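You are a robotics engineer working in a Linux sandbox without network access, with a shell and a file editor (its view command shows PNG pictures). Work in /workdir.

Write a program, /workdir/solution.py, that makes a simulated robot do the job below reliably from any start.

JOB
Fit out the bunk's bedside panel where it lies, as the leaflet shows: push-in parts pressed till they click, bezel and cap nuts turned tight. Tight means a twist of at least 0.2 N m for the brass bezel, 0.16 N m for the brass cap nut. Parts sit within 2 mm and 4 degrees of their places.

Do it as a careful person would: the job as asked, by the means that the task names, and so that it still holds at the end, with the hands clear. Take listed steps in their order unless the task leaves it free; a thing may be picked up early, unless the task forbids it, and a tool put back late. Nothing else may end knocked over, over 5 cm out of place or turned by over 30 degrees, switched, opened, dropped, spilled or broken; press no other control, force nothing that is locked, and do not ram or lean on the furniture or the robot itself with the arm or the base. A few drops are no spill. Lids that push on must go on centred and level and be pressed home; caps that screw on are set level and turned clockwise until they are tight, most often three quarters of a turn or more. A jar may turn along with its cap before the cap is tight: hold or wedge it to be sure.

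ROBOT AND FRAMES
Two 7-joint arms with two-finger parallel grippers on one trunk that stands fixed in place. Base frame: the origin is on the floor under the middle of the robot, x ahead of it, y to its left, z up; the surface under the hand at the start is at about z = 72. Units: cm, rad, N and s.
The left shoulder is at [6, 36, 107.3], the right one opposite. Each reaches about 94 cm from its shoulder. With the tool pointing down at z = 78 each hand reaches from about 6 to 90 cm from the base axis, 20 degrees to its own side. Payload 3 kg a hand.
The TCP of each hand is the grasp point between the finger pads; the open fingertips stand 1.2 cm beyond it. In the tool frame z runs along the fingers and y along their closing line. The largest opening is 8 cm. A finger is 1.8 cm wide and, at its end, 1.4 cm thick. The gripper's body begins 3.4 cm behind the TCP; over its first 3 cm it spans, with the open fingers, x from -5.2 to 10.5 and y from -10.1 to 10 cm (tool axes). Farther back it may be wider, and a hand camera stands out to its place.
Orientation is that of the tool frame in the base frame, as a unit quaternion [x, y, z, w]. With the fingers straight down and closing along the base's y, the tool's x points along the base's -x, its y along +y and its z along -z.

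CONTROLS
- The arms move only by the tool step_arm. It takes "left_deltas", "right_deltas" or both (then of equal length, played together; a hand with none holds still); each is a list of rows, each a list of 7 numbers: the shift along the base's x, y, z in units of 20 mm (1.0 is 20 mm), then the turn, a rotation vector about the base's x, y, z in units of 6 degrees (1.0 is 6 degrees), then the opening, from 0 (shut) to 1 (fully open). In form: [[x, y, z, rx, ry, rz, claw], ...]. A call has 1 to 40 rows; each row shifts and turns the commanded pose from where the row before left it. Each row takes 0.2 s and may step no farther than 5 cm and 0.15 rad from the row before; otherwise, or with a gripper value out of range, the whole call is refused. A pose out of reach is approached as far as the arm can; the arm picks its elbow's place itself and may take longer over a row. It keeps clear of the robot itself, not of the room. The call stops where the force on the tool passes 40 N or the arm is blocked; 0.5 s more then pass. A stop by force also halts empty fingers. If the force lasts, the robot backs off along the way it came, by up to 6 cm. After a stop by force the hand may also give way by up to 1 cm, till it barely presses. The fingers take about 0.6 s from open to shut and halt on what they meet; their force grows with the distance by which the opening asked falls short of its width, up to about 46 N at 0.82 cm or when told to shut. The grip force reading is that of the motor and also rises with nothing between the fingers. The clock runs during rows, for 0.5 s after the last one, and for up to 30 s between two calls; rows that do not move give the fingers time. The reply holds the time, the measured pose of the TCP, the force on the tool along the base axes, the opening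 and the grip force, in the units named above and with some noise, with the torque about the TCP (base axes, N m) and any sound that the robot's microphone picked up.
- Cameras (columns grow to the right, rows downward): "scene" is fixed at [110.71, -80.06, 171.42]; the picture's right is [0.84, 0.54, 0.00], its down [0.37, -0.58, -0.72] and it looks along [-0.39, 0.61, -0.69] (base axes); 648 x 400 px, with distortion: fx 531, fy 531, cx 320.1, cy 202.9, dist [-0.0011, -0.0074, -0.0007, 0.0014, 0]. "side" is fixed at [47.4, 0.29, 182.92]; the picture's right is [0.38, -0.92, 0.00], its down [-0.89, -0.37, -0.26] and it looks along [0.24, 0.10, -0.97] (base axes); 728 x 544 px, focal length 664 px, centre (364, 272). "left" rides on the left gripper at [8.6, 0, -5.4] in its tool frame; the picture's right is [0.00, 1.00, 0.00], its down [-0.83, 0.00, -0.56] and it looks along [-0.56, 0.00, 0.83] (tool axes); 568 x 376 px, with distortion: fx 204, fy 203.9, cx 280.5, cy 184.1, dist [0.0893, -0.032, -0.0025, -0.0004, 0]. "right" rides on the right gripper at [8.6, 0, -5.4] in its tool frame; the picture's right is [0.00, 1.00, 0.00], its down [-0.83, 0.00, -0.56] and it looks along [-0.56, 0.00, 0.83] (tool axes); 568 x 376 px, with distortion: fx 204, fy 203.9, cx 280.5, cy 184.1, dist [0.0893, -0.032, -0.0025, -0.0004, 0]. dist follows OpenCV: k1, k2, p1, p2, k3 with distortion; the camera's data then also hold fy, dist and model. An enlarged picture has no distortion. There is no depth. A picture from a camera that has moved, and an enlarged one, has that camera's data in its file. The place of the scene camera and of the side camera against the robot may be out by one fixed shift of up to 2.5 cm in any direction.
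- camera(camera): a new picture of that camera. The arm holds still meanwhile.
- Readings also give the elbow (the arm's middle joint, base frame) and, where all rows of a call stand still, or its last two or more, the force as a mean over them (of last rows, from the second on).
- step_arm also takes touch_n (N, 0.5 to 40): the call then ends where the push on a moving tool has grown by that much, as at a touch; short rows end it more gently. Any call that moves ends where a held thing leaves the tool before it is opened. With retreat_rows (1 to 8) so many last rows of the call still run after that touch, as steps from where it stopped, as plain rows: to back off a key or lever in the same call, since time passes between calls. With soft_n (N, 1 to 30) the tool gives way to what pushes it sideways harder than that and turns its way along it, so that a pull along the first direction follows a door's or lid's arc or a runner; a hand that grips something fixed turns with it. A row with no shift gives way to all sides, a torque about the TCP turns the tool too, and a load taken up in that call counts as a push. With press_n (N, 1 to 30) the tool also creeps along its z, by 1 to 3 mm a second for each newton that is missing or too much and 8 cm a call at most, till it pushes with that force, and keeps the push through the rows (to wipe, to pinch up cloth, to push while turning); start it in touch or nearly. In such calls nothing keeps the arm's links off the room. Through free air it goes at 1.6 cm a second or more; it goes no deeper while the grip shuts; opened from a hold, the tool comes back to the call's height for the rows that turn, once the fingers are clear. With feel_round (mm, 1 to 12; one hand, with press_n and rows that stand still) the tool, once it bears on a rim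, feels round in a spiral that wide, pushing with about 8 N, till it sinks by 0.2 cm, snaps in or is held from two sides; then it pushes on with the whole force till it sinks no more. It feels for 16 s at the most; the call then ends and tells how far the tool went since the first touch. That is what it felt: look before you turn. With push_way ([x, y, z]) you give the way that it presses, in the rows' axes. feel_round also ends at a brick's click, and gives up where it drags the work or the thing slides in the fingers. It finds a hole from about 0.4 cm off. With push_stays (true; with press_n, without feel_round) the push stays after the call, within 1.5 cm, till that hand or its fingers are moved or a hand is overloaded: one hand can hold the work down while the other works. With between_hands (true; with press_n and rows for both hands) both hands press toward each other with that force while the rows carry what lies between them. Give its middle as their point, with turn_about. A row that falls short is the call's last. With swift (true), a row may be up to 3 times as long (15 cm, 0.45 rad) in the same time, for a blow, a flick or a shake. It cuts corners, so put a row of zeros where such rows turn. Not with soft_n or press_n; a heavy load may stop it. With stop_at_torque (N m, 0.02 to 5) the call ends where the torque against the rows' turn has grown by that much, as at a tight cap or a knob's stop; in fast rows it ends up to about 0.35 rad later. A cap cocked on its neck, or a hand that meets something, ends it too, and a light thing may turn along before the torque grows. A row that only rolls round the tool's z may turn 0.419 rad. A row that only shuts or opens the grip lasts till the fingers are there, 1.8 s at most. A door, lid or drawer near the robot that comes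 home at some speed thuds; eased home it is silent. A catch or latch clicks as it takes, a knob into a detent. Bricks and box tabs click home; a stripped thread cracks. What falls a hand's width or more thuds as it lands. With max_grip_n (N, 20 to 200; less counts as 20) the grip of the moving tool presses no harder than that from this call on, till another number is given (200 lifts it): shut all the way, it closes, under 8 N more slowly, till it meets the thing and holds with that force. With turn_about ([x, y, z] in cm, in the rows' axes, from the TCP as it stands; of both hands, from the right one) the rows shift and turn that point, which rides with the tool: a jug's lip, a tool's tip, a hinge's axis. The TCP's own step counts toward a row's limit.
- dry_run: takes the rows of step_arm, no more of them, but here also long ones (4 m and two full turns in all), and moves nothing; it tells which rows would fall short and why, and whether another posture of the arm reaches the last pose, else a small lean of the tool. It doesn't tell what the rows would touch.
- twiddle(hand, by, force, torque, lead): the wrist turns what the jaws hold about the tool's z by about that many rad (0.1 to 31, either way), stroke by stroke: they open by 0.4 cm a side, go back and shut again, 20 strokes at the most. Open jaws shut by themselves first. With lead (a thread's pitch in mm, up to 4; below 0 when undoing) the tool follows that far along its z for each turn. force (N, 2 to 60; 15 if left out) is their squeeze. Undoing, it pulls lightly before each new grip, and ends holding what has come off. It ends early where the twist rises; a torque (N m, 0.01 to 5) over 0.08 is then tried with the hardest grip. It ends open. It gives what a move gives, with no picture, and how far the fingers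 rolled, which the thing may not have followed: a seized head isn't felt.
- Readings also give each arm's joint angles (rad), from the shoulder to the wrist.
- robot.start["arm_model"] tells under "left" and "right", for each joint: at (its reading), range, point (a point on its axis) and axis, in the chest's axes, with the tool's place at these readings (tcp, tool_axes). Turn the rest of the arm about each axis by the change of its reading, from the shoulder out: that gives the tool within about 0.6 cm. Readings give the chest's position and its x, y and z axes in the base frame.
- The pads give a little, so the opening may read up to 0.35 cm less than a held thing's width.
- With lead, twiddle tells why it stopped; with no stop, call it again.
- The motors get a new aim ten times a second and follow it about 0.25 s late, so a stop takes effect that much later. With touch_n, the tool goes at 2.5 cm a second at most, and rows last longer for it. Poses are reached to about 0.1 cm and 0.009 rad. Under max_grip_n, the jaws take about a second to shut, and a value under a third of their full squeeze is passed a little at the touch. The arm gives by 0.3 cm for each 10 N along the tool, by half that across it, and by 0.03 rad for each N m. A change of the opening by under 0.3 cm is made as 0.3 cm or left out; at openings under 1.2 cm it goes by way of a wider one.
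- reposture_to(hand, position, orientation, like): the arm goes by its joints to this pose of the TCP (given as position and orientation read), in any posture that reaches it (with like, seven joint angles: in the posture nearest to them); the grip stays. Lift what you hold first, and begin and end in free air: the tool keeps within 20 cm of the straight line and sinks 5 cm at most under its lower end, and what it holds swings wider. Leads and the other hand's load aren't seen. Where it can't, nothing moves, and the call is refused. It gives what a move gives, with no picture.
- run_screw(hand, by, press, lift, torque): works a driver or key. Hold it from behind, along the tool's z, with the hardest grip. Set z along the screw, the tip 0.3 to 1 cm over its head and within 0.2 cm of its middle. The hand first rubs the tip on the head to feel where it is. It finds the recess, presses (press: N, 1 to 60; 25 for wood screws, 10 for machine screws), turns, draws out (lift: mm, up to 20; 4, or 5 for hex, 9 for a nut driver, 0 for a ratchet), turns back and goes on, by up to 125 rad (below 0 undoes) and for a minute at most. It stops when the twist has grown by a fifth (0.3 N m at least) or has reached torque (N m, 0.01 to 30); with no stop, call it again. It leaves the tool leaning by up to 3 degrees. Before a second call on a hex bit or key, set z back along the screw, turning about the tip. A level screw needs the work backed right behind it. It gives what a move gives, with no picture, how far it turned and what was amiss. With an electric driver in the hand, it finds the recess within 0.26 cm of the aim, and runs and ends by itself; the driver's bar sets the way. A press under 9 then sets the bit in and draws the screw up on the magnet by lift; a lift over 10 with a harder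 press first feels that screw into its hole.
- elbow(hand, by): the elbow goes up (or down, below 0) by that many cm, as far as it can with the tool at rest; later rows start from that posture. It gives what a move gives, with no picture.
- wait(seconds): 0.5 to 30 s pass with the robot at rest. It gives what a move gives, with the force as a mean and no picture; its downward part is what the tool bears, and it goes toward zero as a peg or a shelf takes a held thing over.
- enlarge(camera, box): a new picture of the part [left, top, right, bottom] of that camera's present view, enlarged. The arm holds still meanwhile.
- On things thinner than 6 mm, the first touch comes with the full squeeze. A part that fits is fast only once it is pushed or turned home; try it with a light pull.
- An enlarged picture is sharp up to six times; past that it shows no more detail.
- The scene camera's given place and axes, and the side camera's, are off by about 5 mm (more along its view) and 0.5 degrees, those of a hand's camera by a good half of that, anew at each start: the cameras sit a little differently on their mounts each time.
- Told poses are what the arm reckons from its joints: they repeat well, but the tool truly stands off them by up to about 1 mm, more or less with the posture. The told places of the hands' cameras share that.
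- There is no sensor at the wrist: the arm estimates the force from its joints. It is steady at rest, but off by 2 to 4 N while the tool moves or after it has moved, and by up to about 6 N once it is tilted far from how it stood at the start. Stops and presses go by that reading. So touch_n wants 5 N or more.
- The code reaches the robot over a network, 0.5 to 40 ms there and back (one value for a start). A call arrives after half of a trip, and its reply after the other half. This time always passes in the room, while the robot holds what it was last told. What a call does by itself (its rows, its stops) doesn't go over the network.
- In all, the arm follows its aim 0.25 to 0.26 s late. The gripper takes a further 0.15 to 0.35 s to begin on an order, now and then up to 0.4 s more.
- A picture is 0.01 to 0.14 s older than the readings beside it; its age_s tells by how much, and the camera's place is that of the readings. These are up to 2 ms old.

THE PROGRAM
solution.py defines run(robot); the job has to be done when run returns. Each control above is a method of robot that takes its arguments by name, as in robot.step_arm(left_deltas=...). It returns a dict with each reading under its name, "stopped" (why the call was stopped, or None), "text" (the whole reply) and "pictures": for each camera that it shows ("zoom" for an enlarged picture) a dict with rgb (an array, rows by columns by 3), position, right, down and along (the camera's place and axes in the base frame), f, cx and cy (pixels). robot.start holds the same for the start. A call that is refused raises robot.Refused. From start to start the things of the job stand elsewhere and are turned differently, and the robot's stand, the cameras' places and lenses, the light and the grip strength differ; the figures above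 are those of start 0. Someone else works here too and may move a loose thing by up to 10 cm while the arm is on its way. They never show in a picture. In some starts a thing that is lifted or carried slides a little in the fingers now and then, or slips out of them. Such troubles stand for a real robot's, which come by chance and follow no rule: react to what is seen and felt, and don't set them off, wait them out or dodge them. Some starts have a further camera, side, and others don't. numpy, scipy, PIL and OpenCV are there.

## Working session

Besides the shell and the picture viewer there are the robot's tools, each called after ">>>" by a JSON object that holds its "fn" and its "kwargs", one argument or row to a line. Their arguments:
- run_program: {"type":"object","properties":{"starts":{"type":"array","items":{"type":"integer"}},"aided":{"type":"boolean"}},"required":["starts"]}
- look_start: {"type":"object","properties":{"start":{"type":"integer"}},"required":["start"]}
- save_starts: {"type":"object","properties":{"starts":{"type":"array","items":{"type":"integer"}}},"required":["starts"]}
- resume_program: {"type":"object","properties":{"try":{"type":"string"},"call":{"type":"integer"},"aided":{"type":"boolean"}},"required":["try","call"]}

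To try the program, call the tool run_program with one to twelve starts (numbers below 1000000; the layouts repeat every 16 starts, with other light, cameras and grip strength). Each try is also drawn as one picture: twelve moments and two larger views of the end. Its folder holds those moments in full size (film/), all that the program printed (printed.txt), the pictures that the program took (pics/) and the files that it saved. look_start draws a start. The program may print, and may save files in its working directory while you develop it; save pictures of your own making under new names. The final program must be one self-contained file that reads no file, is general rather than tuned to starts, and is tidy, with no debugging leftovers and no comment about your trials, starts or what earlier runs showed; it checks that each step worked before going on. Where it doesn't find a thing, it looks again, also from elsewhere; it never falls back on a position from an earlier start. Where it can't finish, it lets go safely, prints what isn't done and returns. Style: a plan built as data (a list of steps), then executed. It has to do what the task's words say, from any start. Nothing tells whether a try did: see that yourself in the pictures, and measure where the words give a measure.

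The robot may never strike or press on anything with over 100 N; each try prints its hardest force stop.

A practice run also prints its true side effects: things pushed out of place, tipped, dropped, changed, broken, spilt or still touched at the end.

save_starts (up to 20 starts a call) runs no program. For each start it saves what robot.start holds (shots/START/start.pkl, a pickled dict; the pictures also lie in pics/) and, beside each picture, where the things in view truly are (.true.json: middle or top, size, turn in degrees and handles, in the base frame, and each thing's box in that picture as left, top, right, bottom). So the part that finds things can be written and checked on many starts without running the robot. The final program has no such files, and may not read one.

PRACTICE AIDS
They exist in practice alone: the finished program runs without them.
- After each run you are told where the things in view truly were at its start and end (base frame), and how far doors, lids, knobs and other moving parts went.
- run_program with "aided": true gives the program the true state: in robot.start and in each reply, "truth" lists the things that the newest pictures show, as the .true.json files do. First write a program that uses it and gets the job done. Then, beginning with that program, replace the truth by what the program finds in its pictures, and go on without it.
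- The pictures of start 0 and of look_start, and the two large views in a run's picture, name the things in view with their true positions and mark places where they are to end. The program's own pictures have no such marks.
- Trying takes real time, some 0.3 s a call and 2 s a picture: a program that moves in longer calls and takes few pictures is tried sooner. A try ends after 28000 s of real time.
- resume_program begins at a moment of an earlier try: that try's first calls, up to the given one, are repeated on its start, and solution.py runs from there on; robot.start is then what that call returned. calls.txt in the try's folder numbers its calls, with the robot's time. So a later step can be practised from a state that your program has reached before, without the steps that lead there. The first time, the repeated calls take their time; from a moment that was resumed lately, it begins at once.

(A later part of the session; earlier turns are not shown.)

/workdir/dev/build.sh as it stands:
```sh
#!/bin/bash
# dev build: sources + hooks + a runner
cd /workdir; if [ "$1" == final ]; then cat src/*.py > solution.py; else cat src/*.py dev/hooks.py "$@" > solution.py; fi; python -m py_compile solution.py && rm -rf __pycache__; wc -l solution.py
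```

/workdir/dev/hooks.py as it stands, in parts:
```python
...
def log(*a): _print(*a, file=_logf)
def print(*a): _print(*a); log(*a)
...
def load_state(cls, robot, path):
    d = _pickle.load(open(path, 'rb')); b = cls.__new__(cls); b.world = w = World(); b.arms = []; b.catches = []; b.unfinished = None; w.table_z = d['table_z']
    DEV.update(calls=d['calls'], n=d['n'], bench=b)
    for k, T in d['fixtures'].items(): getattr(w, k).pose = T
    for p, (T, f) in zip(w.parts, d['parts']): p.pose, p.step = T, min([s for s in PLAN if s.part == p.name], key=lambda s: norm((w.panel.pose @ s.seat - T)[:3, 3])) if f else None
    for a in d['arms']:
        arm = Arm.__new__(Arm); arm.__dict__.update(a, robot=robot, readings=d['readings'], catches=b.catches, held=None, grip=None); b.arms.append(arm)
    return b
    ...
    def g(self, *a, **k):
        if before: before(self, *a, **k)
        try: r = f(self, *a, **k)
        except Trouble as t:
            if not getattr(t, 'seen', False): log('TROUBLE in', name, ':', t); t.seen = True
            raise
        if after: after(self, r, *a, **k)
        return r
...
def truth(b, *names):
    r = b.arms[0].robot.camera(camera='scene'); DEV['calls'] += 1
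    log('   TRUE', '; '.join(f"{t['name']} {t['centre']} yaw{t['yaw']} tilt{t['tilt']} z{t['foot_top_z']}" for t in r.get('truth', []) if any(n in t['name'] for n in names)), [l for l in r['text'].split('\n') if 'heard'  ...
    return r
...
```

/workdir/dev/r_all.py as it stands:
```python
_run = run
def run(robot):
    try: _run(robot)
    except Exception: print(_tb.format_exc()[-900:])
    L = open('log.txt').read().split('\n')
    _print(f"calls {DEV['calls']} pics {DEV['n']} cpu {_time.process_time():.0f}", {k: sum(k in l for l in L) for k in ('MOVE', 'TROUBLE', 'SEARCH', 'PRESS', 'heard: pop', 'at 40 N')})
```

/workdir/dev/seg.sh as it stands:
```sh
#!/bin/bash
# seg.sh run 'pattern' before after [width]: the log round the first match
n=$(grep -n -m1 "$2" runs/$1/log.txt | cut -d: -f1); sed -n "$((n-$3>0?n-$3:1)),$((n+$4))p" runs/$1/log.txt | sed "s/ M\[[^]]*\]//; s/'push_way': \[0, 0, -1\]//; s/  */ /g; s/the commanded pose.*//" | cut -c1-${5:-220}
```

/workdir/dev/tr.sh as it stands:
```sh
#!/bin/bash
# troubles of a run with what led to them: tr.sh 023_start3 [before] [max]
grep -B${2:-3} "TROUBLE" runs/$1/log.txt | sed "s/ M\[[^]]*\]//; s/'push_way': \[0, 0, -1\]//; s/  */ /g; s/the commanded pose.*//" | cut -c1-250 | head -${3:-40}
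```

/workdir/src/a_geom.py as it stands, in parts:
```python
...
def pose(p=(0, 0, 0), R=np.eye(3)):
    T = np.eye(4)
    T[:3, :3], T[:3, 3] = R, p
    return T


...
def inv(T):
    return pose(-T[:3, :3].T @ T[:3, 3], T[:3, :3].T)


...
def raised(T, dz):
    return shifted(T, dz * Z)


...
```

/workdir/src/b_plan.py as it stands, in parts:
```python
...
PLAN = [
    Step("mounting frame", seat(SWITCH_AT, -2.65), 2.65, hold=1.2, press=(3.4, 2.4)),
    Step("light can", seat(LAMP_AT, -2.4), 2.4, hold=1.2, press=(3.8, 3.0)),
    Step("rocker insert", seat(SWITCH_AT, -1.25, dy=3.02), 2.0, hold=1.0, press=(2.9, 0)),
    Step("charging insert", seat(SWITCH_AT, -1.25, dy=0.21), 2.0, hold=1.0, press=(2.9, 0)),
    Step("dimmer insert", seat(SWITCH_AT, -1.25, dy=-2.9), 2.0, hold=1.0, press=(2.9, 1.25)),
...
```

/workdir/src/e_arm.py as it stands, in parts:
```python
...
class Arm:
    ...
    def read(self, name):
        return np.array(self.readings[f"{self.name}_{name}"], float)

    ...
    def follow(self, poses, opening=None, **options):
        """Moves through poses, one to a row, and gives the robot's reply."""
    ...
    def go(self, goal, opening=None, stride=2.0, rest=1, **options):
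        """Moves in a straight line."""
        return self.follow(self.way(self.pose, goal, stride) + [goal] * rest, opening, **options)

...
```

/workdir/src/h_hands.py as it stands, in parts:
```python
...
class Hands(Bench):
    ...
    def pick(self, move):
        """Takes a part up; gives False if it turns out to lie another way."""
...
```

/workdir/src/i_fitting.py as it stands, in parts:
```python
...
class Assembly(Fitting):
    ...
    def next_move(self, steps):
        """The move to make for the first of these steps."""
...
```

>>> {"fn": "run_program", "kwargs": {
  "starts": [17,26,29,31,16,25,19,21]
}}

```text
start 17: the program ran to its end; ended at 1690 s after 646 calls; force stops 1, the hardest at 40 N; side effects: none; picture: runs/025_start17/film.png
truly, at the start (base frame, cm): opal lens middle [58.5, 49.0, 72.6], turned -79.0 degrees; ledge board middle [83.4, 48.5, 74.9], turned -90.0 degrees; book bar middle [55.5, 16.1, 72.5], turned -84.0 degrees; light can middle [61.8, 40.4, 73.9], turned -118.0 degrees; lamp module middle [67.8, 55.6, 73.4], turned 9.0 degrees; brass bezel middle [93.2, 45.5, 73.5], turned 28.0 degrees; mounting frame middle [57.5, -14.7, 73.7], turned 84.0 degrees; rocker insert middle [65.1, -35.4, 72.8], turned 107.0 degrees; charging insert middle [73.0, -19.3, 73.0], turned 87.0 degrees; dimmer insert middle [64.4, -29.3, 73.2], turned -94.0 degrees; switch cover middle [68.6, -9.4, 72.6], turned -122.0 degrees; dimmer knob middle [64.3, -20.4, 72.8], turned 38.0 degrees; left ledge bracket middle [75.9, 53.5, 76.7], turned -90.0 degrees; brass cap nut middle [69.0, -25.6, 72.9], turned -91.0 degrees; right ledge bracket middle [75.9, 43.5, 76.7], turned -90.0 degrees; brass cap nut middle [59.7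, -4.9, 72.9], turned -109.0 degrees
truly, at the end (base frame, cm): opal lens middle [76.8, 26.9, 77.4], turned -111.0 degrees; ledge board middle [63.2, 21.6, 77.6], turned 90.0 degrees; book bar middle [67.2, 21.5, 80.6], turned -90.0 degrees; light can middle [76.9, 26.9, 74.6], turned 4.0 degrees; lamp module middle [76.9, 26.9, 76.1], turned 133.0 degrees; brass bezel middle [76.9, 26.9, 76.9], turned 76.0 degrees; mounting frame middle [77.5, 7.5, 74.2], turned -90.0 degrees; rocker insert middle [77.5, 10.5, 75.4], turned -89.0 degrees; charging insert middle [77.5, 7.7, 75.4], turned -90.0 degrees; dimmer insert middle [77.5, 4.6, 75.9], turned -180.0 degrees; switch cover middle [77.5, 7.5, 75.7], turned -90.0 degrees; dimmer knob middle [77.5, 4.6, 77.6], turned -70.0 degrees; left ledge bracket middle [65.2, 31.4, 78.0], turned -90.0 degrees; brass cap nut middle [69.0, -25.6, 72.9], turned -91.0 degrees; right ledge bracket middle [65.2, 11.4, 78.0], turned -90.0 degrees; brass cap nut middle [67.2, 31.4, 82.0], turned -78.0 degrees
Stopped, because the brass cap nut does not get tight. Not fitted: brass cap nut, brass cap nut, peg, peg.
calls 646 pics 162 cpu 230 {'MOVE': 24, 'TROUBLE': 2, 'SEARCH': 0, 'PRESS': 3, 'heard: pop': 1, 'at 40 N': 1}

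start 26: the program ran to its end; ended at 569 s after 274 calls; force stops 0; side effects: none; picture: runs/025_start26/film.png
truly, at the start (base frame, cm): opal lens middle [55.6, 18.1, 72.6], turned -23.0 degrees; ledge board middle [83.4, 28.5, 74.9], turned -90.0 degrees; book bar middle [57.9, -6.8, 72.5], turned -91.0 degrees; light can middle [61.6, 28.5, 73.9], turned -26.0 degrees; lamp module middle [63.5, 19.7, 73.4], turned -92.0 degrees; brass bezel middle [74.9, 46.0, 73.5], turned 178.0 degrees; mounting frame middle [62.5, -56.4, 73.7], turned 35.0 degrees; rocker insert middle [74.1, -26.9, 72.8], turned 92.0 degrees; charging insert middle [55.8, -26.0, 73.0], turned 77.0 degrees; dimmer insert middle [88.9, -31.3, 73.2], turned 55.0 degrees; switch cover middle [63.3, -30.8, 72.6], turned -95.0 degrees; dimmer knob middle [78.6, -43.5, 72.8], turned -123.0 degrees; left ledge bracket middle [75.9, 33.5, 76.7], turned -90.0 degrees; brass cap nut middle [53.6, -50.5, 72.9], turned 4.0 degrees; right ledge bracket middle [75.9, 23.5, 76.7], turned -90.0 degrees; brass cap nut middle [77.5, -49.0, 72.9], turned -110.0 degrees
truly, at the end (base frame, cm): opal lens middle [55.6, 18.1, 72.6], turned -23.0 degrees; ledge board middle [83.4, 28.5, 74.9], turned -90.0 degrees; book bar middle [57.9, -6.8, 72.5], turned -91.0 degrees; light can middle [76.9, 7.0, 74.6], turned 169.0 degrees; lamp module middle [63.5, 19.7, 73.4], turned -92.0 degrees; brass bezel middle [74.9, 46.0, 73.5], turned 178.0 degrees; mounting frame middle [77.4, -12.5, 74.2], turned -90.0 degrees; rocker insert middle [77.4, -9.5, 75.4], turned -90.0 degrees; charging insert middle [77.4, -12.3, 75.4], turned -90.0 degrees; dimmer insert middle [100.6, -32.1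, 73.2], turned 72.0 degrees; switch cover middle [63.3, -30.8, 72.6], turned -95.0 degrees; dimmer knob middle [78.6, -43.5, 72.8], turned -123.0 degrees; left ledge bracket middle [75.9, 33.5, 76.7], turned -90.0 degrees; brass cap nut middle [53.6, -50.5, 72.9], turned 4.0 degrees; right ledge bracket middle [75.9, 23.5, 76.7], turned -90.0 degrees; brass cap nut middle [77.5, -49.0, 72.9], turned -110.0 degrees
Stopped, because there is no way to grip the dimmer insert. Not fitted: dimmer insert, lamp module, switch cover, opal lens, dimmer knob, brass bezel, left ledge bracket, right ledge bracket, ledge board, book bar, brass cap nut, brass cap nut, peg, peg.
calls 274 pics 107 cpu 293 {'MOVE': 7, 'TROUBLE': 3, 'SEARCH': 2, 'PRESS': 1, 'heard: pop': 0, 'at 40 N': 0}

start 29: the program ran to its end; ended at 1180 s after 629 calls; force stops 0; side effects: none; picture: runs/025_start29/film.png
truly, at the start (base frame, cm): opal lens middle [60.3, 45.2, 72.6], turned 104.0 degrees; ledge board middle [83.4, 28.5, 74.9], turned -90.0 degrees; book bar middle [55.8, -7.3, 72.5], turned -101.0 degrees; light can middle [56.3, 14.1, 73.9], turned -85.0 degrees; lamp module middle [66.5, 25.2, 73.4], turned 121.0 degrees; brass bezel middle [57.5, 24.6, 73.5], turned -71.0 degrees; mounting frame middle [56.3, -27.6, 73.7], turned -92.0 degrees; rocker insert middle [75.1, -42.6, 72.8], turned 62.0 degrees; charging insert middle [81.6, -49.4, 73.0], turned 178.0 degrees; dimmer insert middle [57.7, -50.1, 73.2], turned -31.0 degrees; switch cover middle [91.4, -30.0, 72.6], turned 178.0 degrees; dimmer knob middle [56.9, -40.6, 72.8], turned 3.0 degrees; left ledge bracket middle [75.9, 33.5, 76.7], turned -90.0 degrees; brass cap nut middle [64.7, -47.9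, 72.9], turned 44.0 degrees; right ledge bracket middle [75.9, 23.5, 76.7], turned -90.0 degrees; brass cap nut middle [72.9, -26.9, 72.9], turned 169.0 degrees
truly, at the end (base frame, cm): opal lens middle [76.9, 7.1, 77.5], turned 163.0 degrees; ledge board middle [69.9, 7.6, 75.6], turned -122.0 degrees; book bar middle [55.8, -7.3, 72.5], turned -101.0 degrees; light can middle [76.9, 7.1, 74.6], turned 24.0 degrees; lamp module middle [76.9, 7.1, 76.1], turned -136.0 degrees; brass bezel middle [76.9, 7.1, 76.9], turned 174.0 degrees; mounting frame middle [77.4, -12.4, 74.2], turned -90.0 degrees; rocker insert middle [77.4, -9.4, 75.4], turned -90.0 degrees; charging insert middle [77.4, -12.2, 75.4], turned -90.0 degrees; dimmer insert middle [77.4, -15.3, 75.9], turned -90.0 degrees; switch cover middle [77.4, -12.4, 75.7], turned -90.0 degrees; dimmer knob middle [77.4, -15.3, 77.6], turned 48.0 degrees; left ledge bracket middle [65.2, 11.6, 78.0], turned -90.0 degrees; brass cap nut middle [64.7, -47.9, 72.9], turned 44.0 degrees; right ledge bracket middle [65.2, -8.4, 78.0], turned -90.0 degrees; brass cap nut middle [72.9, -26.9, 72.9], turned 169.0 degrees
Stopped, because the ledge board is nowhere to be seen. Not fitted: ledge board, book bar, brass cap nut, brass cap nut, peg, peg.
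calls 629 pics 212 cpu 393 {'MOVE': 20, 'TROUBLE': 3, 'SEARCH': 2, 'PRESS': 1, 'heard: pop': 1, 'at 40 N': 0}

start 31: the program ran to its end; ended at 1526 s after 698 calls; force stops 0; side effects: none; picture: runs/025_start31/film.png
truly, at the start (base frame, cm): opal lens middle [60.8, 40.8, 72.6], turned 168.0 degrees; ledge board middle [83.4, 33.5, 74.9], turned -90.0 degrees; book bar middle [56.0, -2.7, 72.5], turned -82.0 degrees; light can middle [60.4, 51.9, 73.9], turned -115.0 degrees; lamp module middle [68.0, 39.9, 73.4], turned -25.0 degrees; brass bezel middle [59.1, 29.6, 73.5], turned 32.0 degrees; mounting frame middle [57.5, -28.3, 73.7], turned -170.0 degrees; rocker insert middle [56.6, -44.7, 72.8], turned 36.0 degrees; charging insert middle [70.0, -24.5, 73.0], turned -59.0 degrees; dimmer insert middle [58.5, -39.0, 73.2], turned 179.0 degrees; switch cover middle [90.7, -28.3, 72.6], turned 104.0 degrees; dimmer knob middle [53.3, -19.1, 72.8], turned 67.0 degrees; left ledge bracket middle [75.9, 38.5, 76.7], turned -90.0 degrees; brass cap nut middle [82.3, -37.1, 72.9], turned -91.0 degrees; right ledge bracket middle [75.9, 28.5, 76.7], turned -90.0 degrees; brass cap nut middle [74.8, -49.5, 72.9], turned 152.0 degrees
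truly, at the end (base frame, cm): opal lens middle [76.9, 11.9, 77.4], turned -166.0 degrees; ledge board middle [63.2, 6.6, 77.6], turned -90.0 degrees; book bar middle [67.2, 6.4, 80.6], turned -90.0 degrees; light can middle [77.0, 11.9, 74.6], turned -138.0 degrees; lamp module middle [77.0, 11.9, 76.1], turned -58.0 degrees; brass bezel middle [77.0, 11.9, 76.9], turned -13.0 degrees; mounting frame middle [77.4, -7.6, 74.2], turned -90.0 degrees; rocker insert middle [77.4, -4.6, 75.4], turned 90.0 degrees; charging insert middle [77.4, -7.4, 75.4], turned -90.0 degrees; dimmer insert middle [77.4, -10.5, 75.9], turned -90.0 degrees; switch cover middle [77.4, -7.6, 75.7], turned -90.0 degrees; dimmer knob middle [77.4, -10.5, 77.6], turned 109.0 degrees; left ledge bracket middle [65.2, 16.5, 78.0], turned -90.0 degrees; brass cap nut middle [67.2, -3.5, 82.0], turned -42.0 degrees; right ledge bracket middle [65.2, -3.5, 78.0], turned -90.0 degrees; brass cap nut middle [67.2, 16.5, 82.0], turned -58.0 degrees
The panel is fitted out.
calls 698 pics 177 cpu 240 {'MOVE': 27, 'TROUBLE': 1, 'SEARCH': 0, 'PRESS': 3, 'heard: pop': 1, 'at 40 N': 0}

start 16: the program ran to its end; ended at 1600 s after 739 calls; force stops 0; side effects: none; picture: runs/025_start16/film.png
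truly, at the start (base frame, cm): opal lens middle [58.6, 42.6, 72.6], turned -104.0 degrees; ledge board middle [83.4, 38.5, 74.9], turned -90.0 degrees; book bar middle [56.7, 7.1, 72.5], turned 81.0 degrees; light can middle [67.7, 53.1, 73.9], turned -85.0 degrees; lamp module middle [90.2, 36.6, 73.4], turned 118.0 degrees; brass bezel middle [58.5, 33.9, 73.5], turned -46.0 degrees; mounting frame middle [63.4, -19.8, 73.7], turned 95.0 degrees; rocker insert middle [88.7, -9.1, 72.8], turned 8.0 degrees; charging insert middle [56.7, -28.8, 73.0], turned 135.0 degrees; dimmer insert middle [87.4, -22.7, 73.2], turned 33.0 degrees; switch cover middle [65.4, -34.6, 72.6], turned -88.0 degrees; dimmer knob middle [56.8, -36.3, 72.8], turned 116.0 degrees; left ledge bracket middle [75.9, 43.5, 76.7], turned -90.0 degrees; brass cap nut middle [85.6, -29.9, 72.9], turned 103.0 degrees; right ledge bracket middle [75.9, 33.5, 76.7], turned -90.0 degrees; brass cap nut middle [55.3, -9.9, 72.9], turned 173.0 degrees
truly, at the end (base frame, cm): opal lens middle [76.9, 17.1, 77.5], turned 150.0 degrees; ledge board middle [63.1, 11.6, 77.6], turned -90.0 degrees; book bar middle [67.2, 11.6, 80.6], turned 90.0 degrees; light can middle [76.9, 17.1, 74.6], turned 159.0 degrees; lamp module middle [76.9, 17.1, 76.1], turned 57.0 degrees; brass bezel middle [76.9, 17.1, 76.9], turned 157.0 degrees; mounting frame middle [77.4, -2.4, 74.2], turned -90.0 degrees; rocker insert middle [77.4, 0.6, 75.4], turned -90.0 degrees; charging insert middle [77.4, -2.2, 75.4], turned -90.0 degrees; dimmer insert middle [77.4, -5.3, 75.9], turned -90.0 degrees; switch cover middle [77.4, -2.4, 75.7], turned -90.0 degrees; dimmer knob middle [77.4, -5.3, 77.6], turned -154.0 degrees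; left ledge bracket middle [65.2, 21.6, 78.0], turned -90.0 degrees; brass cap nut middle [67.2, 1.6, 82.0], turned 81.0 degrees; right ledge bracket middle [65.2, 1.6, 78.0], turned -90.0 degrees; brass cap nut middle [67.2, 21.6, 82.0], turned -45.0 degrees
The panel is fitted out.
calls 739 pics 180 cpu 271 {'MOVE': 31, 'TROUBLE': 2, 'SEARCH': 0, 'PRESS': 0, 'heard: pop': 0, 'at 40 N': 0}

start 25: the program ran to its end; ended at 644 s after 369 calls; force stops 0; side effects: none; picture: runs/025_start25/film.png
truly, at the start (base frame, cm): opal lens middle [91.7, 24.6, 72.6], turned -176.0 degrees; ledge board middle [83.4, 23.5, 74.9], turned -90.0 degrees; book bar middle [55.1, -6.4, 72.5], turned -102.0 degrees; light can middle [78.7, 40.5, 73.9], turned -103.0 degrees; lamp module middle [62.1, 27.1, 73.4], turned 116.0 degrees; brass bezel middle [65.0, 36.9, 73.5], turned -101.0 degrees; mounting frame middle [56.6, -35.1, 73.7], turned -91.0 degrees; rocker insert middle [75.9, -60.5, 72.8], turned -18.0 degrees; charging insert middle [92.9, -36.1, 73.0], turned -144.0 degrees; dimmer insert middle [83.7, -53.4, 73.2], turned -38.0 degrees; switch cover middle [65.0, -39.5, 72.6], turned -94.0 degrees; dimmer knob middle [75.0, -50.3, 72.8], turned -61.0 degrees; left ledge bracket middle [75.9, 28.5, 76.7], turned -90.0 degrees; brass cap nut middle [73.7, -45.2, 72.9], turned -99.0 degrees; right ledge bracket middle [75.9, 18.5, 76.7], turned -90.0 degrees; brass cap nut middle [65.0, -29.9, 72.9], turned 68.0 degrees
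truly, at the end (base frame, cm): opal lens middle [91.7, 24.6, 72.6], turned -176.0 degrees; ledge board middle [83.4, 23.5, 74.9], turned -90.0 degrees; book bar middle [55.1, -6.4, 72.5], turned -102.0 degrees; light can middle [76.9, 2.0, 74.6], turned -88.0 degrees; lamp module middle [62.1, 27.1, 73.4], turned 116.0 degrees; brass bezel middle [65.0, 36.9, 73.5], turned -101.0 degrees; mounting frame middle [77.4, -17.5, 74.2], turned -90.0 degrees; rocker insert middle [77.4, -14.5, 75.4], turned -90.0 degrees; charging insert middle [77.4, -17.3, 75.4], turned -90.0 degrees; dimmer insert middle [70.6, -24.5, 77.1], turned -90.0 degrees; switch cover middle [65.0, -39.5, 72.6], turned -94.0 degrees; dimmer knob middle [75.0, -50.3, 72.8], turned -61.0 degrees; left ledge bracket middle [75.9, 28.5, 76.7], turned -90.0 degrees; brass cap nut middle [73.7, -45.2, 72.9], turned -99.0 degrees; right ledge bracket middle [75.9, 18.5, 76.7], turned -90.0 degrees; brass cap nut middle [65.0, -29.9, 72.9], turned 68.0 degrees
Stopped, because the right arm fell short of a pose. Not fitted: dimmer insert, lamp module, switch cover, opal lens, dimmer knob, brass bezel, left ledge bracket, right ledge bracket, ledge board, book bar, brass cap nut, brass cap nut, peg, peg.
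calls 369 pics 120 cpu 208 {'MOVE': 15, 'TROUBLE': 15, 'SEARCH': 2, 'PRESS': 0, 'heard: pop': 0, 'at 40 N': 0}

start 19: the program ran to its end; ended at 1170 s after 653 calls; force stops 2, the hardest at 40 N; side effects: none; picture: runs/025_start19/film.png
truly, at the start (base frame, cm): opal lens middle [56.2, 27.2, 72.6], turned 78.0 degrees; ledge board middle [83.4, 23.5, 74.9], turned -90.0 degrees; book bar middle [54.8, -14.4, 72.5], turned 79.0 degrees; light can middle [57.8, 15.5, 73.9], turned -173.0 degrees; lamp module middle [66.1, 30.7, 73.4], turned -17.0 degrees; brass bezel middle [67.3, 22.8, 73.5], turned -81.0 degrees; mounting frame middle [65.9, -60.9, 73.7], turned -1.0 degrees; rocker insert middle [92.7, -45.9, 72.8], turned -9.0 degrees; charging insert middle [85.2, -48.8, 73.0], turned -100.0 degrees; dimmer insert middle [88.2, -35.2, 73.2], turned -159.0 degrees; switch cover middle [63.3, -36.9, 72.6], turned -87.0 degrees; dimmer knob middle [87.5, -43.2, 72.8], turned -88.0 degrees; left ledge bracket middle [75.9, 28.5, 76.7], turned -90.0 degrees; brass cap nut middle [59.3, -49.0, 72.9], turned -91.0 degrees; right ledge bracket middle [75.9, 18.5, 76.7], turned -90.0 degrees; brass cap nut middle [54.3, -33.8, 72.9], turned 109.0 degrees
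truly, at the end (base frame, cm): opal lens middle [76.9, 2.0, 77.4], turned 15.0 degrees; ledge board middle [70.2, 0.4, 75.6], turned -115.0 degrees; book bar middle [54.8, -14.4, 72.5], turned 79.0 degrees; light can middle [76.9, 2.0, 74.6], turned -8.0 degrees; lamp module middle [76.9, 2.0, 76.1], turned -93.0 degrees; brass bezel middle [76.9, 2.0, 76.9], turned 145.0 degrees; mounting frame middle [77.4, -17.5, 74.2], turned -90.0 degrees; rocker insert middle [77.4, -14.5, 75.4], turned -90.0 degrees; charging insert middle [77.4, -17.3, 75.4], turned -90.0 degrees; dimmer insert middle [77.4, -20.4, 75.9], turned -90.0 degrees; switch cover middle [77.4, -17.5, 75.7], turned -90.0 degrees; dimmer knob middle [77.4, -20.4, 77.6], turned -162.0 degrees; left ledge bracket middle [65.2, 6.5, 78.0], turned -90.0 degrees; brass cap nut middle [59.3, -49.0, 72.9], turned -91.0 degrees; right ledge bracket middle [65.2, -13.5, 78.0], turned -90.0 degrees; brass cap nut middle [54.3, -33.8, 72.9], turned 109.0 degrees
Stopped, because the ledge board is nowhere to be seen. Not fitted: ledge board, book bar, brass cap nut, brass cap nut, peg, peg.
calls 653 pics 202 cpu 243 {'MOVE': 20, 'TROUBLE': 8, 'SEARCH': 2, 'PRESS': 0, 'heard: pop': 1, 'at 40 N': 4}

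start 21: the program ran to its end; ended at 1712 s after 1029 calls; force stops 0; side effects: none; picture: runs/025_start21/film.png
truly, at the start (base frame, cm): opal lens middle [61.5, 20.7, 72.6], turned -71.0 degrees; ledge board middle [83.4, 23.5, 74.9], turned -90.0 degrees; book bar middle [56.4, -12.3, 72.5], turned -96.0 degrees; light can middle [92.1, 17.8, 73.9], turned 33.0 degrees; lamp module middle [69.6, 38.2, 73.4], turned 156.0 degrees; brass bezel middle [82.3, 40.3, 73.5], turned 65.0 degrees; mounting frame middle [56.8, -41.1, 73.7], turned -88.0 degrees; rocker insert middle [65.3, -50.6, 72.8], turned 87.0 degrees; charging insert middle [72.5, -33.0, 73.0], turned 62.0 degrees; dimmer insert middle [59.9, -52.3, 73.2], turned 75.0 degrees; switch cover middle [74.4, -58.2, 72.6], turned 39.0 degrees; dimmer knob middle [75.1, -48.5, 72.8], turned 147.0 degrees; left ledge bracket middle [75.9, 28.5, 76.7], turned -90.0 degrees; brass cap nut middle [69.7, -38.4, 72.9], turned 77.0 degrees; right ledge bracket middle [75.9, 18.5, 76.7], turned -90.0 degrees; brass cap nut middle [90.9, -38.2, 72.9], turned 171.0 degrees
truly, at the end (base frame, cm): opal lens middle [76.9, 2.0, 77.4], turned -130.0 degrees; ledge board middle [63.3, -3.5, 80.0], turned -90.0 degrees; book bar middle [67.5, -5.1, 79.6], turned -88.0 degrees; light can middle [76.9, 2.0, 74.6], turned 92.0 degrees; lamp module middle [76.9, 2.0, 76.1], turned 3.0 degrees; brass bezel middle [76.9, 2.0, 76.9], turned 129.0 degrees; mounting frame middle [77.5, -17.5, 74.2], turned -90.0 degrees; rocker insert middle [77.5, -14.5, 75.4], turned -90.0 degrees; charging insert middle [77.5, -17.3, 75.4], turned -90.0 degrees; dimmer insert middle [77.6, -20.4, 75.9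], turned -90.0 degrees; switch cover middle [77.5, -17.5, 75.7], turned -90.0 degrees; dimmer knob middle [77.6, -20.4, 77.6], turned 146.0 degrees; left ledge bracket middle [65.2, 6.4, 78.0], turned -90.0 degrees; brass cap nut middle [67.2, 6.4, 82.5], turned -65.0 degrees; right ledge bracket middle [65.3, -13.6, 78.0], turned -90.0 degrees; brass cap nut middle [90.9, -38.2, 72.9], turned 171.0 degrees
Stopped, because the brass cap nut does not get tight. Not fitted: brass cap nut, brass cap nut, peg, peg.
calls 1029 pics 222 cpu 226 {'MOVE': 31, 'TROUBLE': 3, 'SEARCH': 0, 'PRESS': 28, 'heard: pop': 0, 'at 40 N': 0}
```

```bash
cd /workdir; dev/seg.sh 025_start17 'STEP 14' 0 200 300 | grep -v "zoom\| fit " | tail -32 | cut -c1-330; dev/tr.sh 025_start17 3 6
```

```text
 #619 1155s l step5 {'touch_n': 8} -> [67.26 31.41 83.41] y-60.3 t-0.1 r0.1 w2.39 F[-0.5 0.2 -1.2] stopped in row 4 (left hand): TOUCH; 
 entered [-4.65 14.86 6.66] tilt0.2 room True home [67.25 31.43 82.75] y-60.3 t-0.2 r-0.0
 #620 1219s l twid0 {'hand': 'left', 'by': 31, 'force': 20, 'torque': 0.24, 'lead': 1.0} -> [67.29 31.38 83.27] y129.4 t-0.5 r-0.2 w3.84 F[ 1.8 -0.9 0.8] fingers rolled: 18.675|strokes: 7
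 #621 1282s l twid0 {'hand': 'left', 'by': 31, 'force': 20, 'torque': 0.24, 'lead': 1.0} -> [67.22 31.41 83.09] y129.0 t-0.3 r0.0 w3.84 F[ 0.4 1.5 -1.9] fingers rolled: 15.708|strokes: 6
 #622 1326s l twid0 {'hand': 'left', 'by': 31, 'force': 20, 'torque': 0.24, 'lead': 1.0} -> [67.25 31.37 83.14] y-98.2 t0.2 r-0.2 w3.84 F[ 0.4 2. -1.4] fingers rolled: 5.009|strokes: 5|stopped: the twist at the wrist rose to the torque asked for
 #623 1339s l twid0 {'hand': 'left', 'by': -3, 'force': 20, 'torque': 0.24, 'lead': -1.0} -> [67.25 31.37 83.14] y-90.3 t0.2 r0.0 w3.72 F[2.4 1.9 0.2] fingers rolled: -0.017|strokes: 2|stopped: the twist at the wrist rose to the torque asked for
 #624 1380s l twid0 {'hand': 'left', 'by': 31, 'force': 20, 'torque': 0.24, 'lead': 1.0} -> [67.25 31.36 83.17] y-63.3 t0.1 r-0.1 w3.72 F[ 0.6 -0.3 -0.2] fingers rolled: 2.531|strokes: 6|stopped: the twist at the wrist rose to the torque asked for
 #625 1393s l twid0 {'hand': 'left', 'by': -3, 'force': 20, 'torque': 0.24, 'lead': -1.0} -> [67.24 31.39 83.18] y-57.0 t0.1 r-0.1 w3.72 F[ 2.3 0.3 -0.6] fingers rolled: -0.017|strokes: 2|stopped: the twist at the wrist rose to the torque asked for
 #626 1406s l twid0 {'hand': 'left', 'by': 31, 'force': 20, 'torque': 0.24, 'lead': 1.0} -> [67.25 31.37 83.18] y-64.3 t0.1 r-0.1 w3.69 F[ 2. 0.7 -2. ] fingers rolled: 0.035|strokes: 2|stopped: the twist at the wrist rose to the torque asked for
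 #627 1418s l twid0 {'hand': 'left', 'by': -3, 'force': 20, 'torque': 0.24, 'lead': -1.0} -> [67.25 31.36 83.19] y-53.6 t0.2 r-0.2 w3.72 F[1.8 1.8 0.5] fingers rolled: -0.035|strokes: 2|stopped: the twist at the wrist rose to the torque asked for
 #628 1431s l twid0 {'hand': 'left', 'by': 31, 'force': 20, 'torque': 0.24, 'lead': 1.0} -> [67.25 31.37 83.2 ] y-60.0 t0.1 r0.1 w3.69 F[ 0.3 -0.2 -0.6] fingers rolled: 0.035|strokes: 2|stopped: the twist at the wrist rose to the torque asked for
 #629 1450s l twid0 {'hand': 'left', 'by': -3, 'force': 20, 'torque': 0.24, 'lead': -1.0} -> [67.23 31.45 83.23] y110.9 t0.2 r0.1 w3.72 F[ 1.4 1. -2.6] fingers rolled: -3.002|strokes: 3
 #630 1507s l twid0 {'hand': 'left', 'by': 31, 'force': 20, 'torque': 0.24, 'lead': 1.0} -> [67.24 31.4 83.21] y-35.4 t-0.3 r0.3 w3.69 F[-0.2 1.5 0.1] fingers rolled: 10.699|strokes: 7|stopped: the twist at the wrist rose to the torque asked for
 #631 1530s l twid0 {'hand': 'left', 'by': -3, 'force': 20, 'torque': 0.24, 'lead': -1.0} -> [67.19 31.41 83.22] y16.6 t0.2 r0.6 w3.80 F[0.4 1.5 0.8] fingers rolled: -3.002|strokes: 3
 #632 1567s l twid0 {'hand': 'left', 'by': 31, 'force': 20, 'torque': 0.24, 'lead': 1.0} -> [67.23 31.34 83.27] y-62.1 t-0.5 r0.4 w3.84 F[ 0.3 0.7 -1.7] fingers rolled: 4.259|strokes: 5|stopped: the twist at the wrist rose to the torque asked for
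 #633 1580s l twid0 {'hand': 'left', 'by': -3, 'force': 20, 'torque': 0.24, 'lead': -1.0} -> [67.2 31.37 83.3 ] y109.7 t0.7 r-0.4 w3.69 F[ 1.3 -0.2 0.4] fingers rolled: -3.002|strokes: 2
 #634 1646s l twid0 {'hand': 'left', 'by': 31, 'force': 20, 'torque': 0.24, 'lead': 1.0} -> [67.18 31.34 83.38] y84.4 t0.8 r-0.1 w3.84 F[ 1.2 -0.3 -0.5] fingers rolled: 10.786|strokes: 8|stopped: the twist at the wrist rose to the torque asked for
 #635 1675s l twid0 {'hand': 'left', 'by': -3, 'force': 20, 'torque': 0.24, 'lead': -1.0} -> [67.13 31.4 83.42] y76.5 t0.7 r0.3 w3.69 F[ 0.8 0.1 -0.5] fingers rolled: -3.002|strokes: 3
 let go at [-4.75 15. 6. ] tilt0.0
 #636 1676s l step3 -> [67.13 31.4 83.42] y76.5 t0.7 r0.3 w3.38 F[ 0.8 0.4 -0.7] 
 #637 1677s l step2 -> [67.13 31.42 85.3 ] y76.5 t0.7 r0.3 w3.38 F[ 1.1 2.5 -1. ] 
Stopped, because the brass cap nut does not get tight. Not fitted: brass cap nut, brass cap nut, peg, peg.
RECOVER
 #638 1678s l step3 -> [67.14 31.42 85.29] y76.5 t0.7 r0.3 w3.38 F[ 1.1 2.5 -0.8] 
 #639 1680s l step3 -> [67.14 31.42 85.29] y76.5 t0.7 r0.3 w3.38 F[ 1.3 2.6 -0.9] 
 #640 1681s l step3 -> [67.1 31.38 93.37] y76.5 t0.7 r0.3 w3.38 F[ 2.4 -0.1 -0.2] 
 #641 1682s l step2 -> [67.11 31.39 93.33] y76.5 t0.7 r0.3 w8.02 F[ 2.5 -0.3 -0.4] 
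FORGET brass cap nut [67.21 31.52 82. ]
 identify brass 13 at[64.07 26.04 75.31]: brass cap nut [64.28 28.91 76.32] up[ 1. -0. 0.] x-2 z178 score7.1 cover0.34 q0.64 sight0.88 good=True 1.4s
 #644 1688s l step15 -> [56.06 62.13 97.91] y-29.9 t0.1 r-0.1 w8.02 F[ 1.2 0.5 -2.4] 
 #645 1689s l repo0 {'hand': 'left', 'position': [56.06, 62.13, 97.91], 'orientation': [0.258, 0.966, -0.001, 0.001], 'like': [-0.48, 0.17, 0, 2.1, 0, 0.86, -1.0]} -> [56.02 62.14 97.86] y-29.8 t0.1 r-0.1 w8.02 F[1.7 0.9 0.4] 
 #646 1690s r step2 -> [ 55.92 -62.03 98.02] y30.0 t0.2 r-0.2 w8.02 F[ 0.6 0.3 -0.2] 
 #278 510s r step4 -> [ 64.27 -29.28 73.94] y85.5 t-45.1 r-0.2 w2.36 F[ 1.4 -0.3 -0.3] 
 #279 511s r step2 -> [ 64.28 -29.29 76.48] y85.7 t-45.0 r-0.1 w2.36 F[ 1.3 0. -0.8] 
 #280 512s r step3 -> [ 64.31 -29.32 82.35] y85.6 t-44.9 r-0.2 w0.00 F[ 1.3 -0.9 -1.6] stopped in row 3 (right hand): the held thing left the tool; 
TROUBLE in carry : the right arm was stopped: stopped in row 3 (right hand): the held thing left the tool; 
--
 let go at [-4.75 15. 6. ] tilt0.0
```

```bash
cd /workdir; dev/seg.sh 025_start26 'STEP 4' 0 40 230 | grep -v "zoom" | head -24; echo; grep -h "TROUBLE\|^MOVE.*board" runs/025_start29/log.txt runs/025_start19/log.txt | cut -c1-170
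```

```text
=== STEP 4 dimmer insert cpu130
SEARCH dimmer insert
 #223 417s r step15 -> [ 69.97 -44.94 100.11] y0.0 t-15.2 r-0.1 w7.99 F[-1.4 2.7 -0.9] 
 identify black 6 at[ 90.35 -30.91 71.97]: dimmer insert [ 88.98 -31.28 73.14] up[ 1. 0. -0.] x-81 z-125 score13.6 cover0.24 q0.86 sight0.72 good=False 1.5s
 #226 422s r step8 -> [ 70.02 -19.96 99.91] y-0.0 t-14.9 r0.0 w7.99 F[-3.6 0.8 0.1] 
 identify black 8 at[ 90.9 -31.69 71.97]: dimmer knob [ 90.4 -30.88 72.75] up[0. 0. 1.] x-0 z-126 score4.1 cover0.57 q0.20 sight0.98 good=False 1.7s
 #230 427s r step7 -> [67.93 2.01 97.97] y-0.0 t-14.9 r0.0 w7.99 F[-0.9 3.9 0.9] 
 identify black 14 at[ 90.99 -33.22 71.97]: dimmer insert [ 89.6 -31.47 73.15] up[ 1. -0. -0.] x-51 z-35 score6.4 cover0.12 q0.44 sight0.99 good=False 1.6s
 identify black 2 at[77.89 33.38 80.05]: None 0.2s
 #237 437s r step18 -> [ 56.08 -62.24 98.01] y30.0 t0.1 r0.3 w7.99 F[-0.2 -0.1 2.5] 
 #238 438s r repo0 {'hand': 'right', 'position': [56.08, -62.24, 98.01], 'orientation': [-0.259, 0.966, 0.003, 0.0], 'like': [-0.48, 0.17, 0, 2.1, 0, 0.86, -1.0]} -> [ 56.04 -62.27 98.03] y30.0 t-0.1 r0.3 w7.99 F[-0.7 -1. 1.3] 
 #239 440s l step7 -> [70.03 44.95 99.96] y-0.1 t-14.9 r0.1 w7.99 F[-0.8 2.1 1.6] 
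 #241 443s l step8 -> [ 70.01 20.07 100.06] y-0.1 t-14.9 r-0.0 w7.99 F[-1.3 1.7 1.9] 
 identify black 19 at[ 90.6 -33.68 71.97]: dimmer insert [ 90.85 -34.12 73.19] up[ 1. -0. 0.] x1 z145 score4.1 cover0.30 q0.37 sight0.35 good=False 2.3s
 #244 448s l step7 -> [67.99 -1.98 98.05] y0.1 t-15.1 r-0.1 w7.99 F[-1.1 0.8 0.4] 
 identify black 11 at[ 90.63 -33.03 71.97]: dimmer knob [ 89.48 -31.79 73.04] up[1. 0. 0.] x-93 z87 score2.3 cover0.49 q0.15 sight0.98 good=False 1.7s
 #247 456s l step18 -> [55.9 61.96 98.08] y-29.8 t0.3 r-0.1 w7.99 F[-1.4 1.4 1.8] 
 #248 460s r step16 -> [73.89 -7.99 93.05] y90.0 t-14.8 r0.0 w7.99 F[-2.3 2.5 -1.4] 
 #250 462s r step8 -> [ 74.09 -34.99 93.04] y89.9 t-14.7 r0.1 w7.99 F[-1.6 0. -0.6] 
 identify black 12 at[ 90.32 -30.21 71.97]: dimmer insert [ 88.97 -31.19 73.17] up[ 1. 0. -0.] x-101 z-125 score21.8 cover0.49 q0.82 sight0.99 good=True 3.3s
MOVE dimmer insert r g[ 0.9 -0. 2.3] w2.36 | [ 88.77 -31.48 74.07] y-124.8 t-45.1 r-0.0 -> put [ 62.99 -20.39 77.42] y90.0 t45.0 r-0.0 cost 12.0
 #253 482s r step35 -> [ 88.72 -31.52 81.06] y-124.8 t-45.1 r0.1 w7.99 F[-3.4 -2. 1.4] 

MOVE ledge board l g[-2.5  0.   3.5] w1.00 | [83.45 30.96 75.86] y-90.0 t-0.0 r0.0 -> SEAT [63.24  4.01 78.61] y-90.0 t0.0 r0.0 cost 5.1
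TROUBLE in enter : the left arm was stopped: stopped in row 12 (left hand): the held thing left the tool; the commanded pose is now the measured one
TROUBLE in find : the ledge board is nowhere to be seen
TROUBLE in find : the ledge board is nowhere to be seen
TROUBLE in carry : the right arm was stopped: stopped in row 6 (right hand): the held thing left the tool; the commanded pose is now the measured one
TROUBLE in enter : the right ledge bracket does not sit in the fingers as it should
TROUBLE in recover : the left arm was stopped: stopped in row 4 (left hand): the force on the tool passed its limit at 40 N (the readings are from after the stop); the co
TROUBLE in recover : the left arm fell short of a pose
TROUBLE in recover : the left arm was stopped: stopped in row 2 (left hand): the force on the tool passed its limit at 40 N (the readings are from after the stop); the co
MOVE ledge board l g[-2.5  0.   3.5] w1.00 | [83.4  26.02 75.9 ] y-90.0 t-0.0 r0.0 -> SEAT [63.27 -0.99 78.65] y-90.0 t0.0 r0.0 cost 5.2
TROUBLE in enter : the left arm was stopped: stopped in row 12 (left hand): the held thing left the tool; the commanded pose is now the measured one
TROUBLE in find : the ledge board is nowhere to be seen
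TROUBLE in find : the ledge board is nowhere to be seen
```

```bash
cd /workdir; dev/seg.sh 025_start26 'TROUBLE' 5 0 230 | grep -v "zoom"; echo; dev/seg.sh 025_start29 'TROUBLE' 7 0 200 | grep -v "zoom\| fit "; echo;  grep -B5 "left the tool" runs/025_start19/log.txt | grep -v "zoom\| fit " | tail -5 | cut -c1-170; echo; grep -c "left the tool; $\|left the tool; " runs/025_*/log.txt runs/023_*/log.txt | tr '\n' ' '
```

```text
 #259 488s r step4 {'touch_n': 10} -> [ 88.68 -31.59 74.12] y-124.7 t-45.0 r0.2 w3.33 F[-3. -1.6 2.8] 
 #260 490s r step4 -> [ 88.68 -31.59 74.13] y-124.7 t-45.0 r0.2 w2.38 F[-2.9 -1.7 3.1] 
 #261 491s r step2 -> [ 88.69 -31.65 76.56] y-124.7 t-45.0 r0.2 w2.38 F[-2.5 0. 1.4] 
 #262 492s r step3 -> [ 88.67 -31.58 80.94] y-124.5 t-45.0 r0.1 w2.38 F[-2.2 -0.8 2.2] 
 #263 494s r step32 -> [ 82.15 -28.83 80.86] y-70.4 t-29.0 r29.5 w0.00 F[-3.2 -0.1 2.5] stopped in row 8 (right hand): the held thing left the tool; 
TROUBLE in carry : the right arm was stopped: stopped in row 8 (right hand): the held thing left the tool; 

 #497 950s l step2 -> [83.46 30.9 78.82] y-90.2 t-0.2 r-0.0 w1.96 F[-0.6 -0.9 1.3] 
 #498 952s l step5 {'touch_n': 10} -> [83.46 30.93 75.85] y-89.9 t0.2 r0.2 w1.96 F[-0.3 -1. 1.3] 
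 #499 954s l step4 -> [83.46 30.93 75.85] y-89.9 t0.2 r0.2 w1.01 F[-0.3 -1. 1.4] 
 #500 955s l step2 -> [83.47 30.93 78.39] y-89.9 t0.4 r0.1 w0.91 F[-1.1 -1.3 0.7] 
 #501 956s l step4 -> [83.49 30.98 86.84] y-89.9 t0.4 r0.1 w0.91 F[ 1.1 -0.6 1. ] 
 #502 959s l step13 -> [64. 5.02 86.85] y-90.2 t-0.1 r0.1 w0.00 F[ 0.2 -1.1 -0.4] stopped in row 12 (left hand): the held thing left the tool; 
TROUBLE in enter : the left arm was stopped: stopped in row 12 (left hand): the held thing left the tool; 

   #531 956s l step4  -> [83.45 26.02 75.88] y-90.2 t-0.1 r0.2 w0.99 F[ 0.9 -1.5  1.2] M[ 0.05  0.05 -0.02] 
   #532 957s l step2  -> [83.4  26.   78.34] y-90.2 t-0.1 r0.2 w0.90 F[ 0.2 -2.   1. ] M[ 0.19  0.   -0.05] 
   #533 958s l step4  -> [83.46 26.02 86.94] y-90.1 t-0.1 r0.2 w0.90 F[ 2.8 -1.3 -0.6] M[ 0.15  0.28 -0.05] 
   #534 961s l step13  -> [63.76 -0.33 86.8 ] y-89.9 t-0.0 r0.0 w0.00 F[2.5 0.1 0.3] M[ 0.01  0.31 -0.12] heard: thud|stopped in row 12 (left hand): the held thing left t
TROUBLE in enter : the left arm was stopped: stopped in row 12 (left hand): the held thing left the tool; the commanded pose is now the measured one

runs/025_start16/log.txt:2 runs/025_start17/log.txt:2 runs/025_start19/log.txt:4 runs/025_start21/log.txt:0 runs/025_start25/log.txt:0 runs/025_start26/log.txt:2 runs/025_start29/log.txt:2 runs/025_start31/log.txt:2 runs/023_start1/log.txt:0 runs/023_start11/log.txt:1 runs/023_start12/log.txt:2 runs/023_start14/log.txt:0 runs/023_start2/log.txt:0 runs/023_start3/log.txt:2 runs/023_start4/log.txt:0 runs/023_start5/log.txt:0 runs/023_start6/log.txt:0 runs/023_start7/log.txt:0 runs/023_start8/log.txt:0 runs/023_start9/log.txt:0 
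```

```bash
cd /workdir; for r in 023_start3 023_start11 023_start12 025_start16 025_start17 025_start19 025_start26 025_start29 025_start31; do python - $r <<'E'
import sys,re
L=open(f'/workdir/runs/{sys.argv[1]}/log.txt').read().split('\n')
for i,l in enumerate(L):
    if 'left the tool' in l and l.lstrip().startswith('#'):
        mv=[x for x in L[:i] if x.startswith('MOVE')]; name=' '.join(mv[-1].split(' g[')[0].split()[1:-1])
        found=[x for x in L[i:i+150] if 'identify' in x and name in x and 'good=True' in x][:1]
        m=re.search(r'(\d+)s . step(\d+).*-> (\[.*?\]) (y\S+ t\S+ r\S+).*row (\d+)',l)
        print(sys.argv[1][4:],f'move{len(mv)}',name,re.search(r'\| (\[.*?\])',mv[-1])[1],f't={m[1]} row{m[5]}/{m[2]}',m[3],m[4],'=>',found and re.search(name+r' (\[.*?\] up\[.*?\])',found[0])[1])
E
done | sed 's/  */ /g'; grep "STATE s12" runs/025_start29/log.txt
```

```text
start3 move1 mounting frame [ 65.87 -60.93 76.24] t=140 row2/2 [ 65.94 -60.93 80.51] y-0.8 t0.1 r-0.3 => [ 65.23 -56.79 73.96] up[ 0. -0.99 0.17]
start11 move23 peg [ 65.47 -38.48 73.82] t=1273 row4/10 [ 80.51 -31.22 78.35] y-106.9 t-57.5 r0.2 => [ 80.82 -27.75 74.76] up[1. 0. 0.05]
start12 move8 charging insert [70.47 4.17 77.03] t=342 row10/28 [70.49 -4.87 83.73] y24.5 t15.8 r36.7 => [54.4 -6.8 73.01] up[-0. 1. -0.]
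start16 move2 mounting frame [ 63.36 -18.41 76.06] t=186 row2/2 [ 63.2 -18.29 78.57] y-84.1 t-0.2 r0.0 => [ 63.19 -18.82 73.7 ] up[-0. -0. 1.]
start17 move10 dimmer insert [ 64.39 -29.33 74.03] t=512 row3/3 [ 64.31 -29.32 82.35] y85.6 t-44.9 r-0.2 => [ 58.79 -25.35 73.13] up[ 1. -0. 0.]
start19 move5 charging insert [ 85.23 -48.82 73.9 ] t=328 row6/26 [ 80. -43.18 78.43] y130.2 t-7.0 r-4.9 => [ 82.08 -46.34 73.03] up[ 1. 0. -0.]
start19 move20 ledge board [83.4 26.02 75.9 ] t=961 row12/13 [63.76 -0.33 86.8 ] y-89.9 t-0.0 r0.0 => []
start26 move7 dimmer insert [ 88.77 -31.48 74.07] t=494 row8/32 [ 82.15 -28.83 80.86] y-70.4 t-29.0 r29.5 => [100.65 -32.15 73.16] up[ 1. -0. -0.]
start29 move20 ledge board [83.45 30.96 75.86] t=959 row12/13 [64. 5.02 86.85] y-90.2 t-0.1 r0.1 => []
start31 move4 rocker insert [ 63.04 -14.48 78.48] t=268 row6/7 [77.16 -4.89 81.74] y1.0 t-0.1 r0.2 => [72.54 -7.77 76.75] up[-0. 0. 1.]
STATE s12 after call 491
```

```bash
cd /workdir; cat > dev/r_tmp.py <<'E'
def run(robot):
    b = load_state(Assembly, robot, '/workdir/runs/025_start29/s12.state')
    move = b.next_move(PLAN[12:]); arm = move.arm
    b.pick(move); truth(b, 'board')
    goal = raised(move.goal, move.place.travel + 2.5) @ inv(arm.grip)
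    arm.go(raised(arm.pose, goal[2, 3] - arm.pose[2, 3]), stride=3); truth(b, 'board')
    way = arm.way(arm.pose, goal, 3.0)
    for k in range(0, len(way), 2):
        r = arm.follow(way[k:k + 2]); truth(b, 'board')
        if r['stopped']: break
E
dev/build.sh dev/r_tmp.py dev/r_all.py
```

```text
2222 solution.py
```

>>> {"fn": "resume_program", "kwargs": {
  "try": "025_start29",
  "call": 491,
  "aided": true
}}

```text
start 29: the program ran to its end; ended at 961 s after 24 calls; force stops 0; side effects: bed ledge is still touched; picture: runs/026_start29/film.png
truly, at the start (base frame, cm): opal lens middle [60.3, 45.2, 72.6], turned 104.0 degrees; ledge board middle [83.4, 28.5, 74.9], turned -90.0 degrees; book bar middle [55.8, -7.3, 72.5], turned -101.0 degrees; light can middle [56.3, 14.1, 73.9], turned -85.0 degrees; lamp module middle [66.5, 25.2, 73.4], turned 121.0 degrees; brass bezel middle [57.5, 24.6, 73.5], turned -71.0 degrees; mounting frame middle [56.3, -27.6, 73.7], turned -92.0 degrees; rocker insert middle [75.1, -42.6, 72.8], turned 62.0 degrees; charging insert middle [81.6, -49.4, 73.0], turned 178.0 degrees; dimmer insert middle [57.7, -50.1, 73.2], turned -31.0 degrees; switch cover middle [91.4, -30.0, 72.6], turned 178.0 degrees; dimmer knob middle [56.9, -40.6, 72.8], turned 3.0 degrees; left ledge bracket middle [75.9, 33.5, 76.7], turned -90.0 degrees; brass cap nut middle [64.7, -47.9, 72.9], turned 44.0 degrees; right ledge bracket middle [75.9, 23.5, 76.7], turned -90.0 degrees; brass cap nut middle [72.9, -26.9, 72.9], turned 169.0 degrees
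truly, at the end (base frame, cm): opal lens middle [76.9, 7.1, 77.5], turned 163.0 degrees; ledge board middle [62.2, 2.6, 81.2], turned -90.0 degrees; book bar middle [55.8, -7.3, 72.5], turned -101.0 degrees; light can middle [76.9, 7.1, 74.6], turned 24.0 degrees; lamp module middle [76.9, 7.1, 76.1], turned -136.0 degrees; brass bezel middle [76.9, 7.1, 76.9], turned 174.0 degrees; mounting frame middle [77.4, -12.4, 74.2], turned -90.0 degrees; rocker insert middle [77.4, -9.4, 75.4], turned -90.0 degrees; charging insert middle [77.4, -12.2, 75.4], turned -90.0 degrees; dimmer insert middle [77.4, -15.3, 75.9], turned -90.0 degrees; switch cover middle [77.4, -12.4, 75.7], turned -90.0 degrees; dimmer knob middle [77.4, -15.3, 77.6], turned 48.0 degrees; left ledge bracket middle [65.2, 11.6, 78.0], turned -90.0 degrees; brass cap nut middle [64.7, -47.9, 72.9], turned 44.0 degrees; right ledge bracket middle [65.2, -8.4, 78.0], turned -90.0 degrees; brass cap nut middle [72.9, -26.9, 72.9], turned 169.0 degrees
calls 515 pics 145 cpu 3 {'MOVE': 0, 'TROUBLE': 0, 'SEARCH': 0, 'PRESS': 0, 'heard: pop': 0, 'at 40 N': 0}
```

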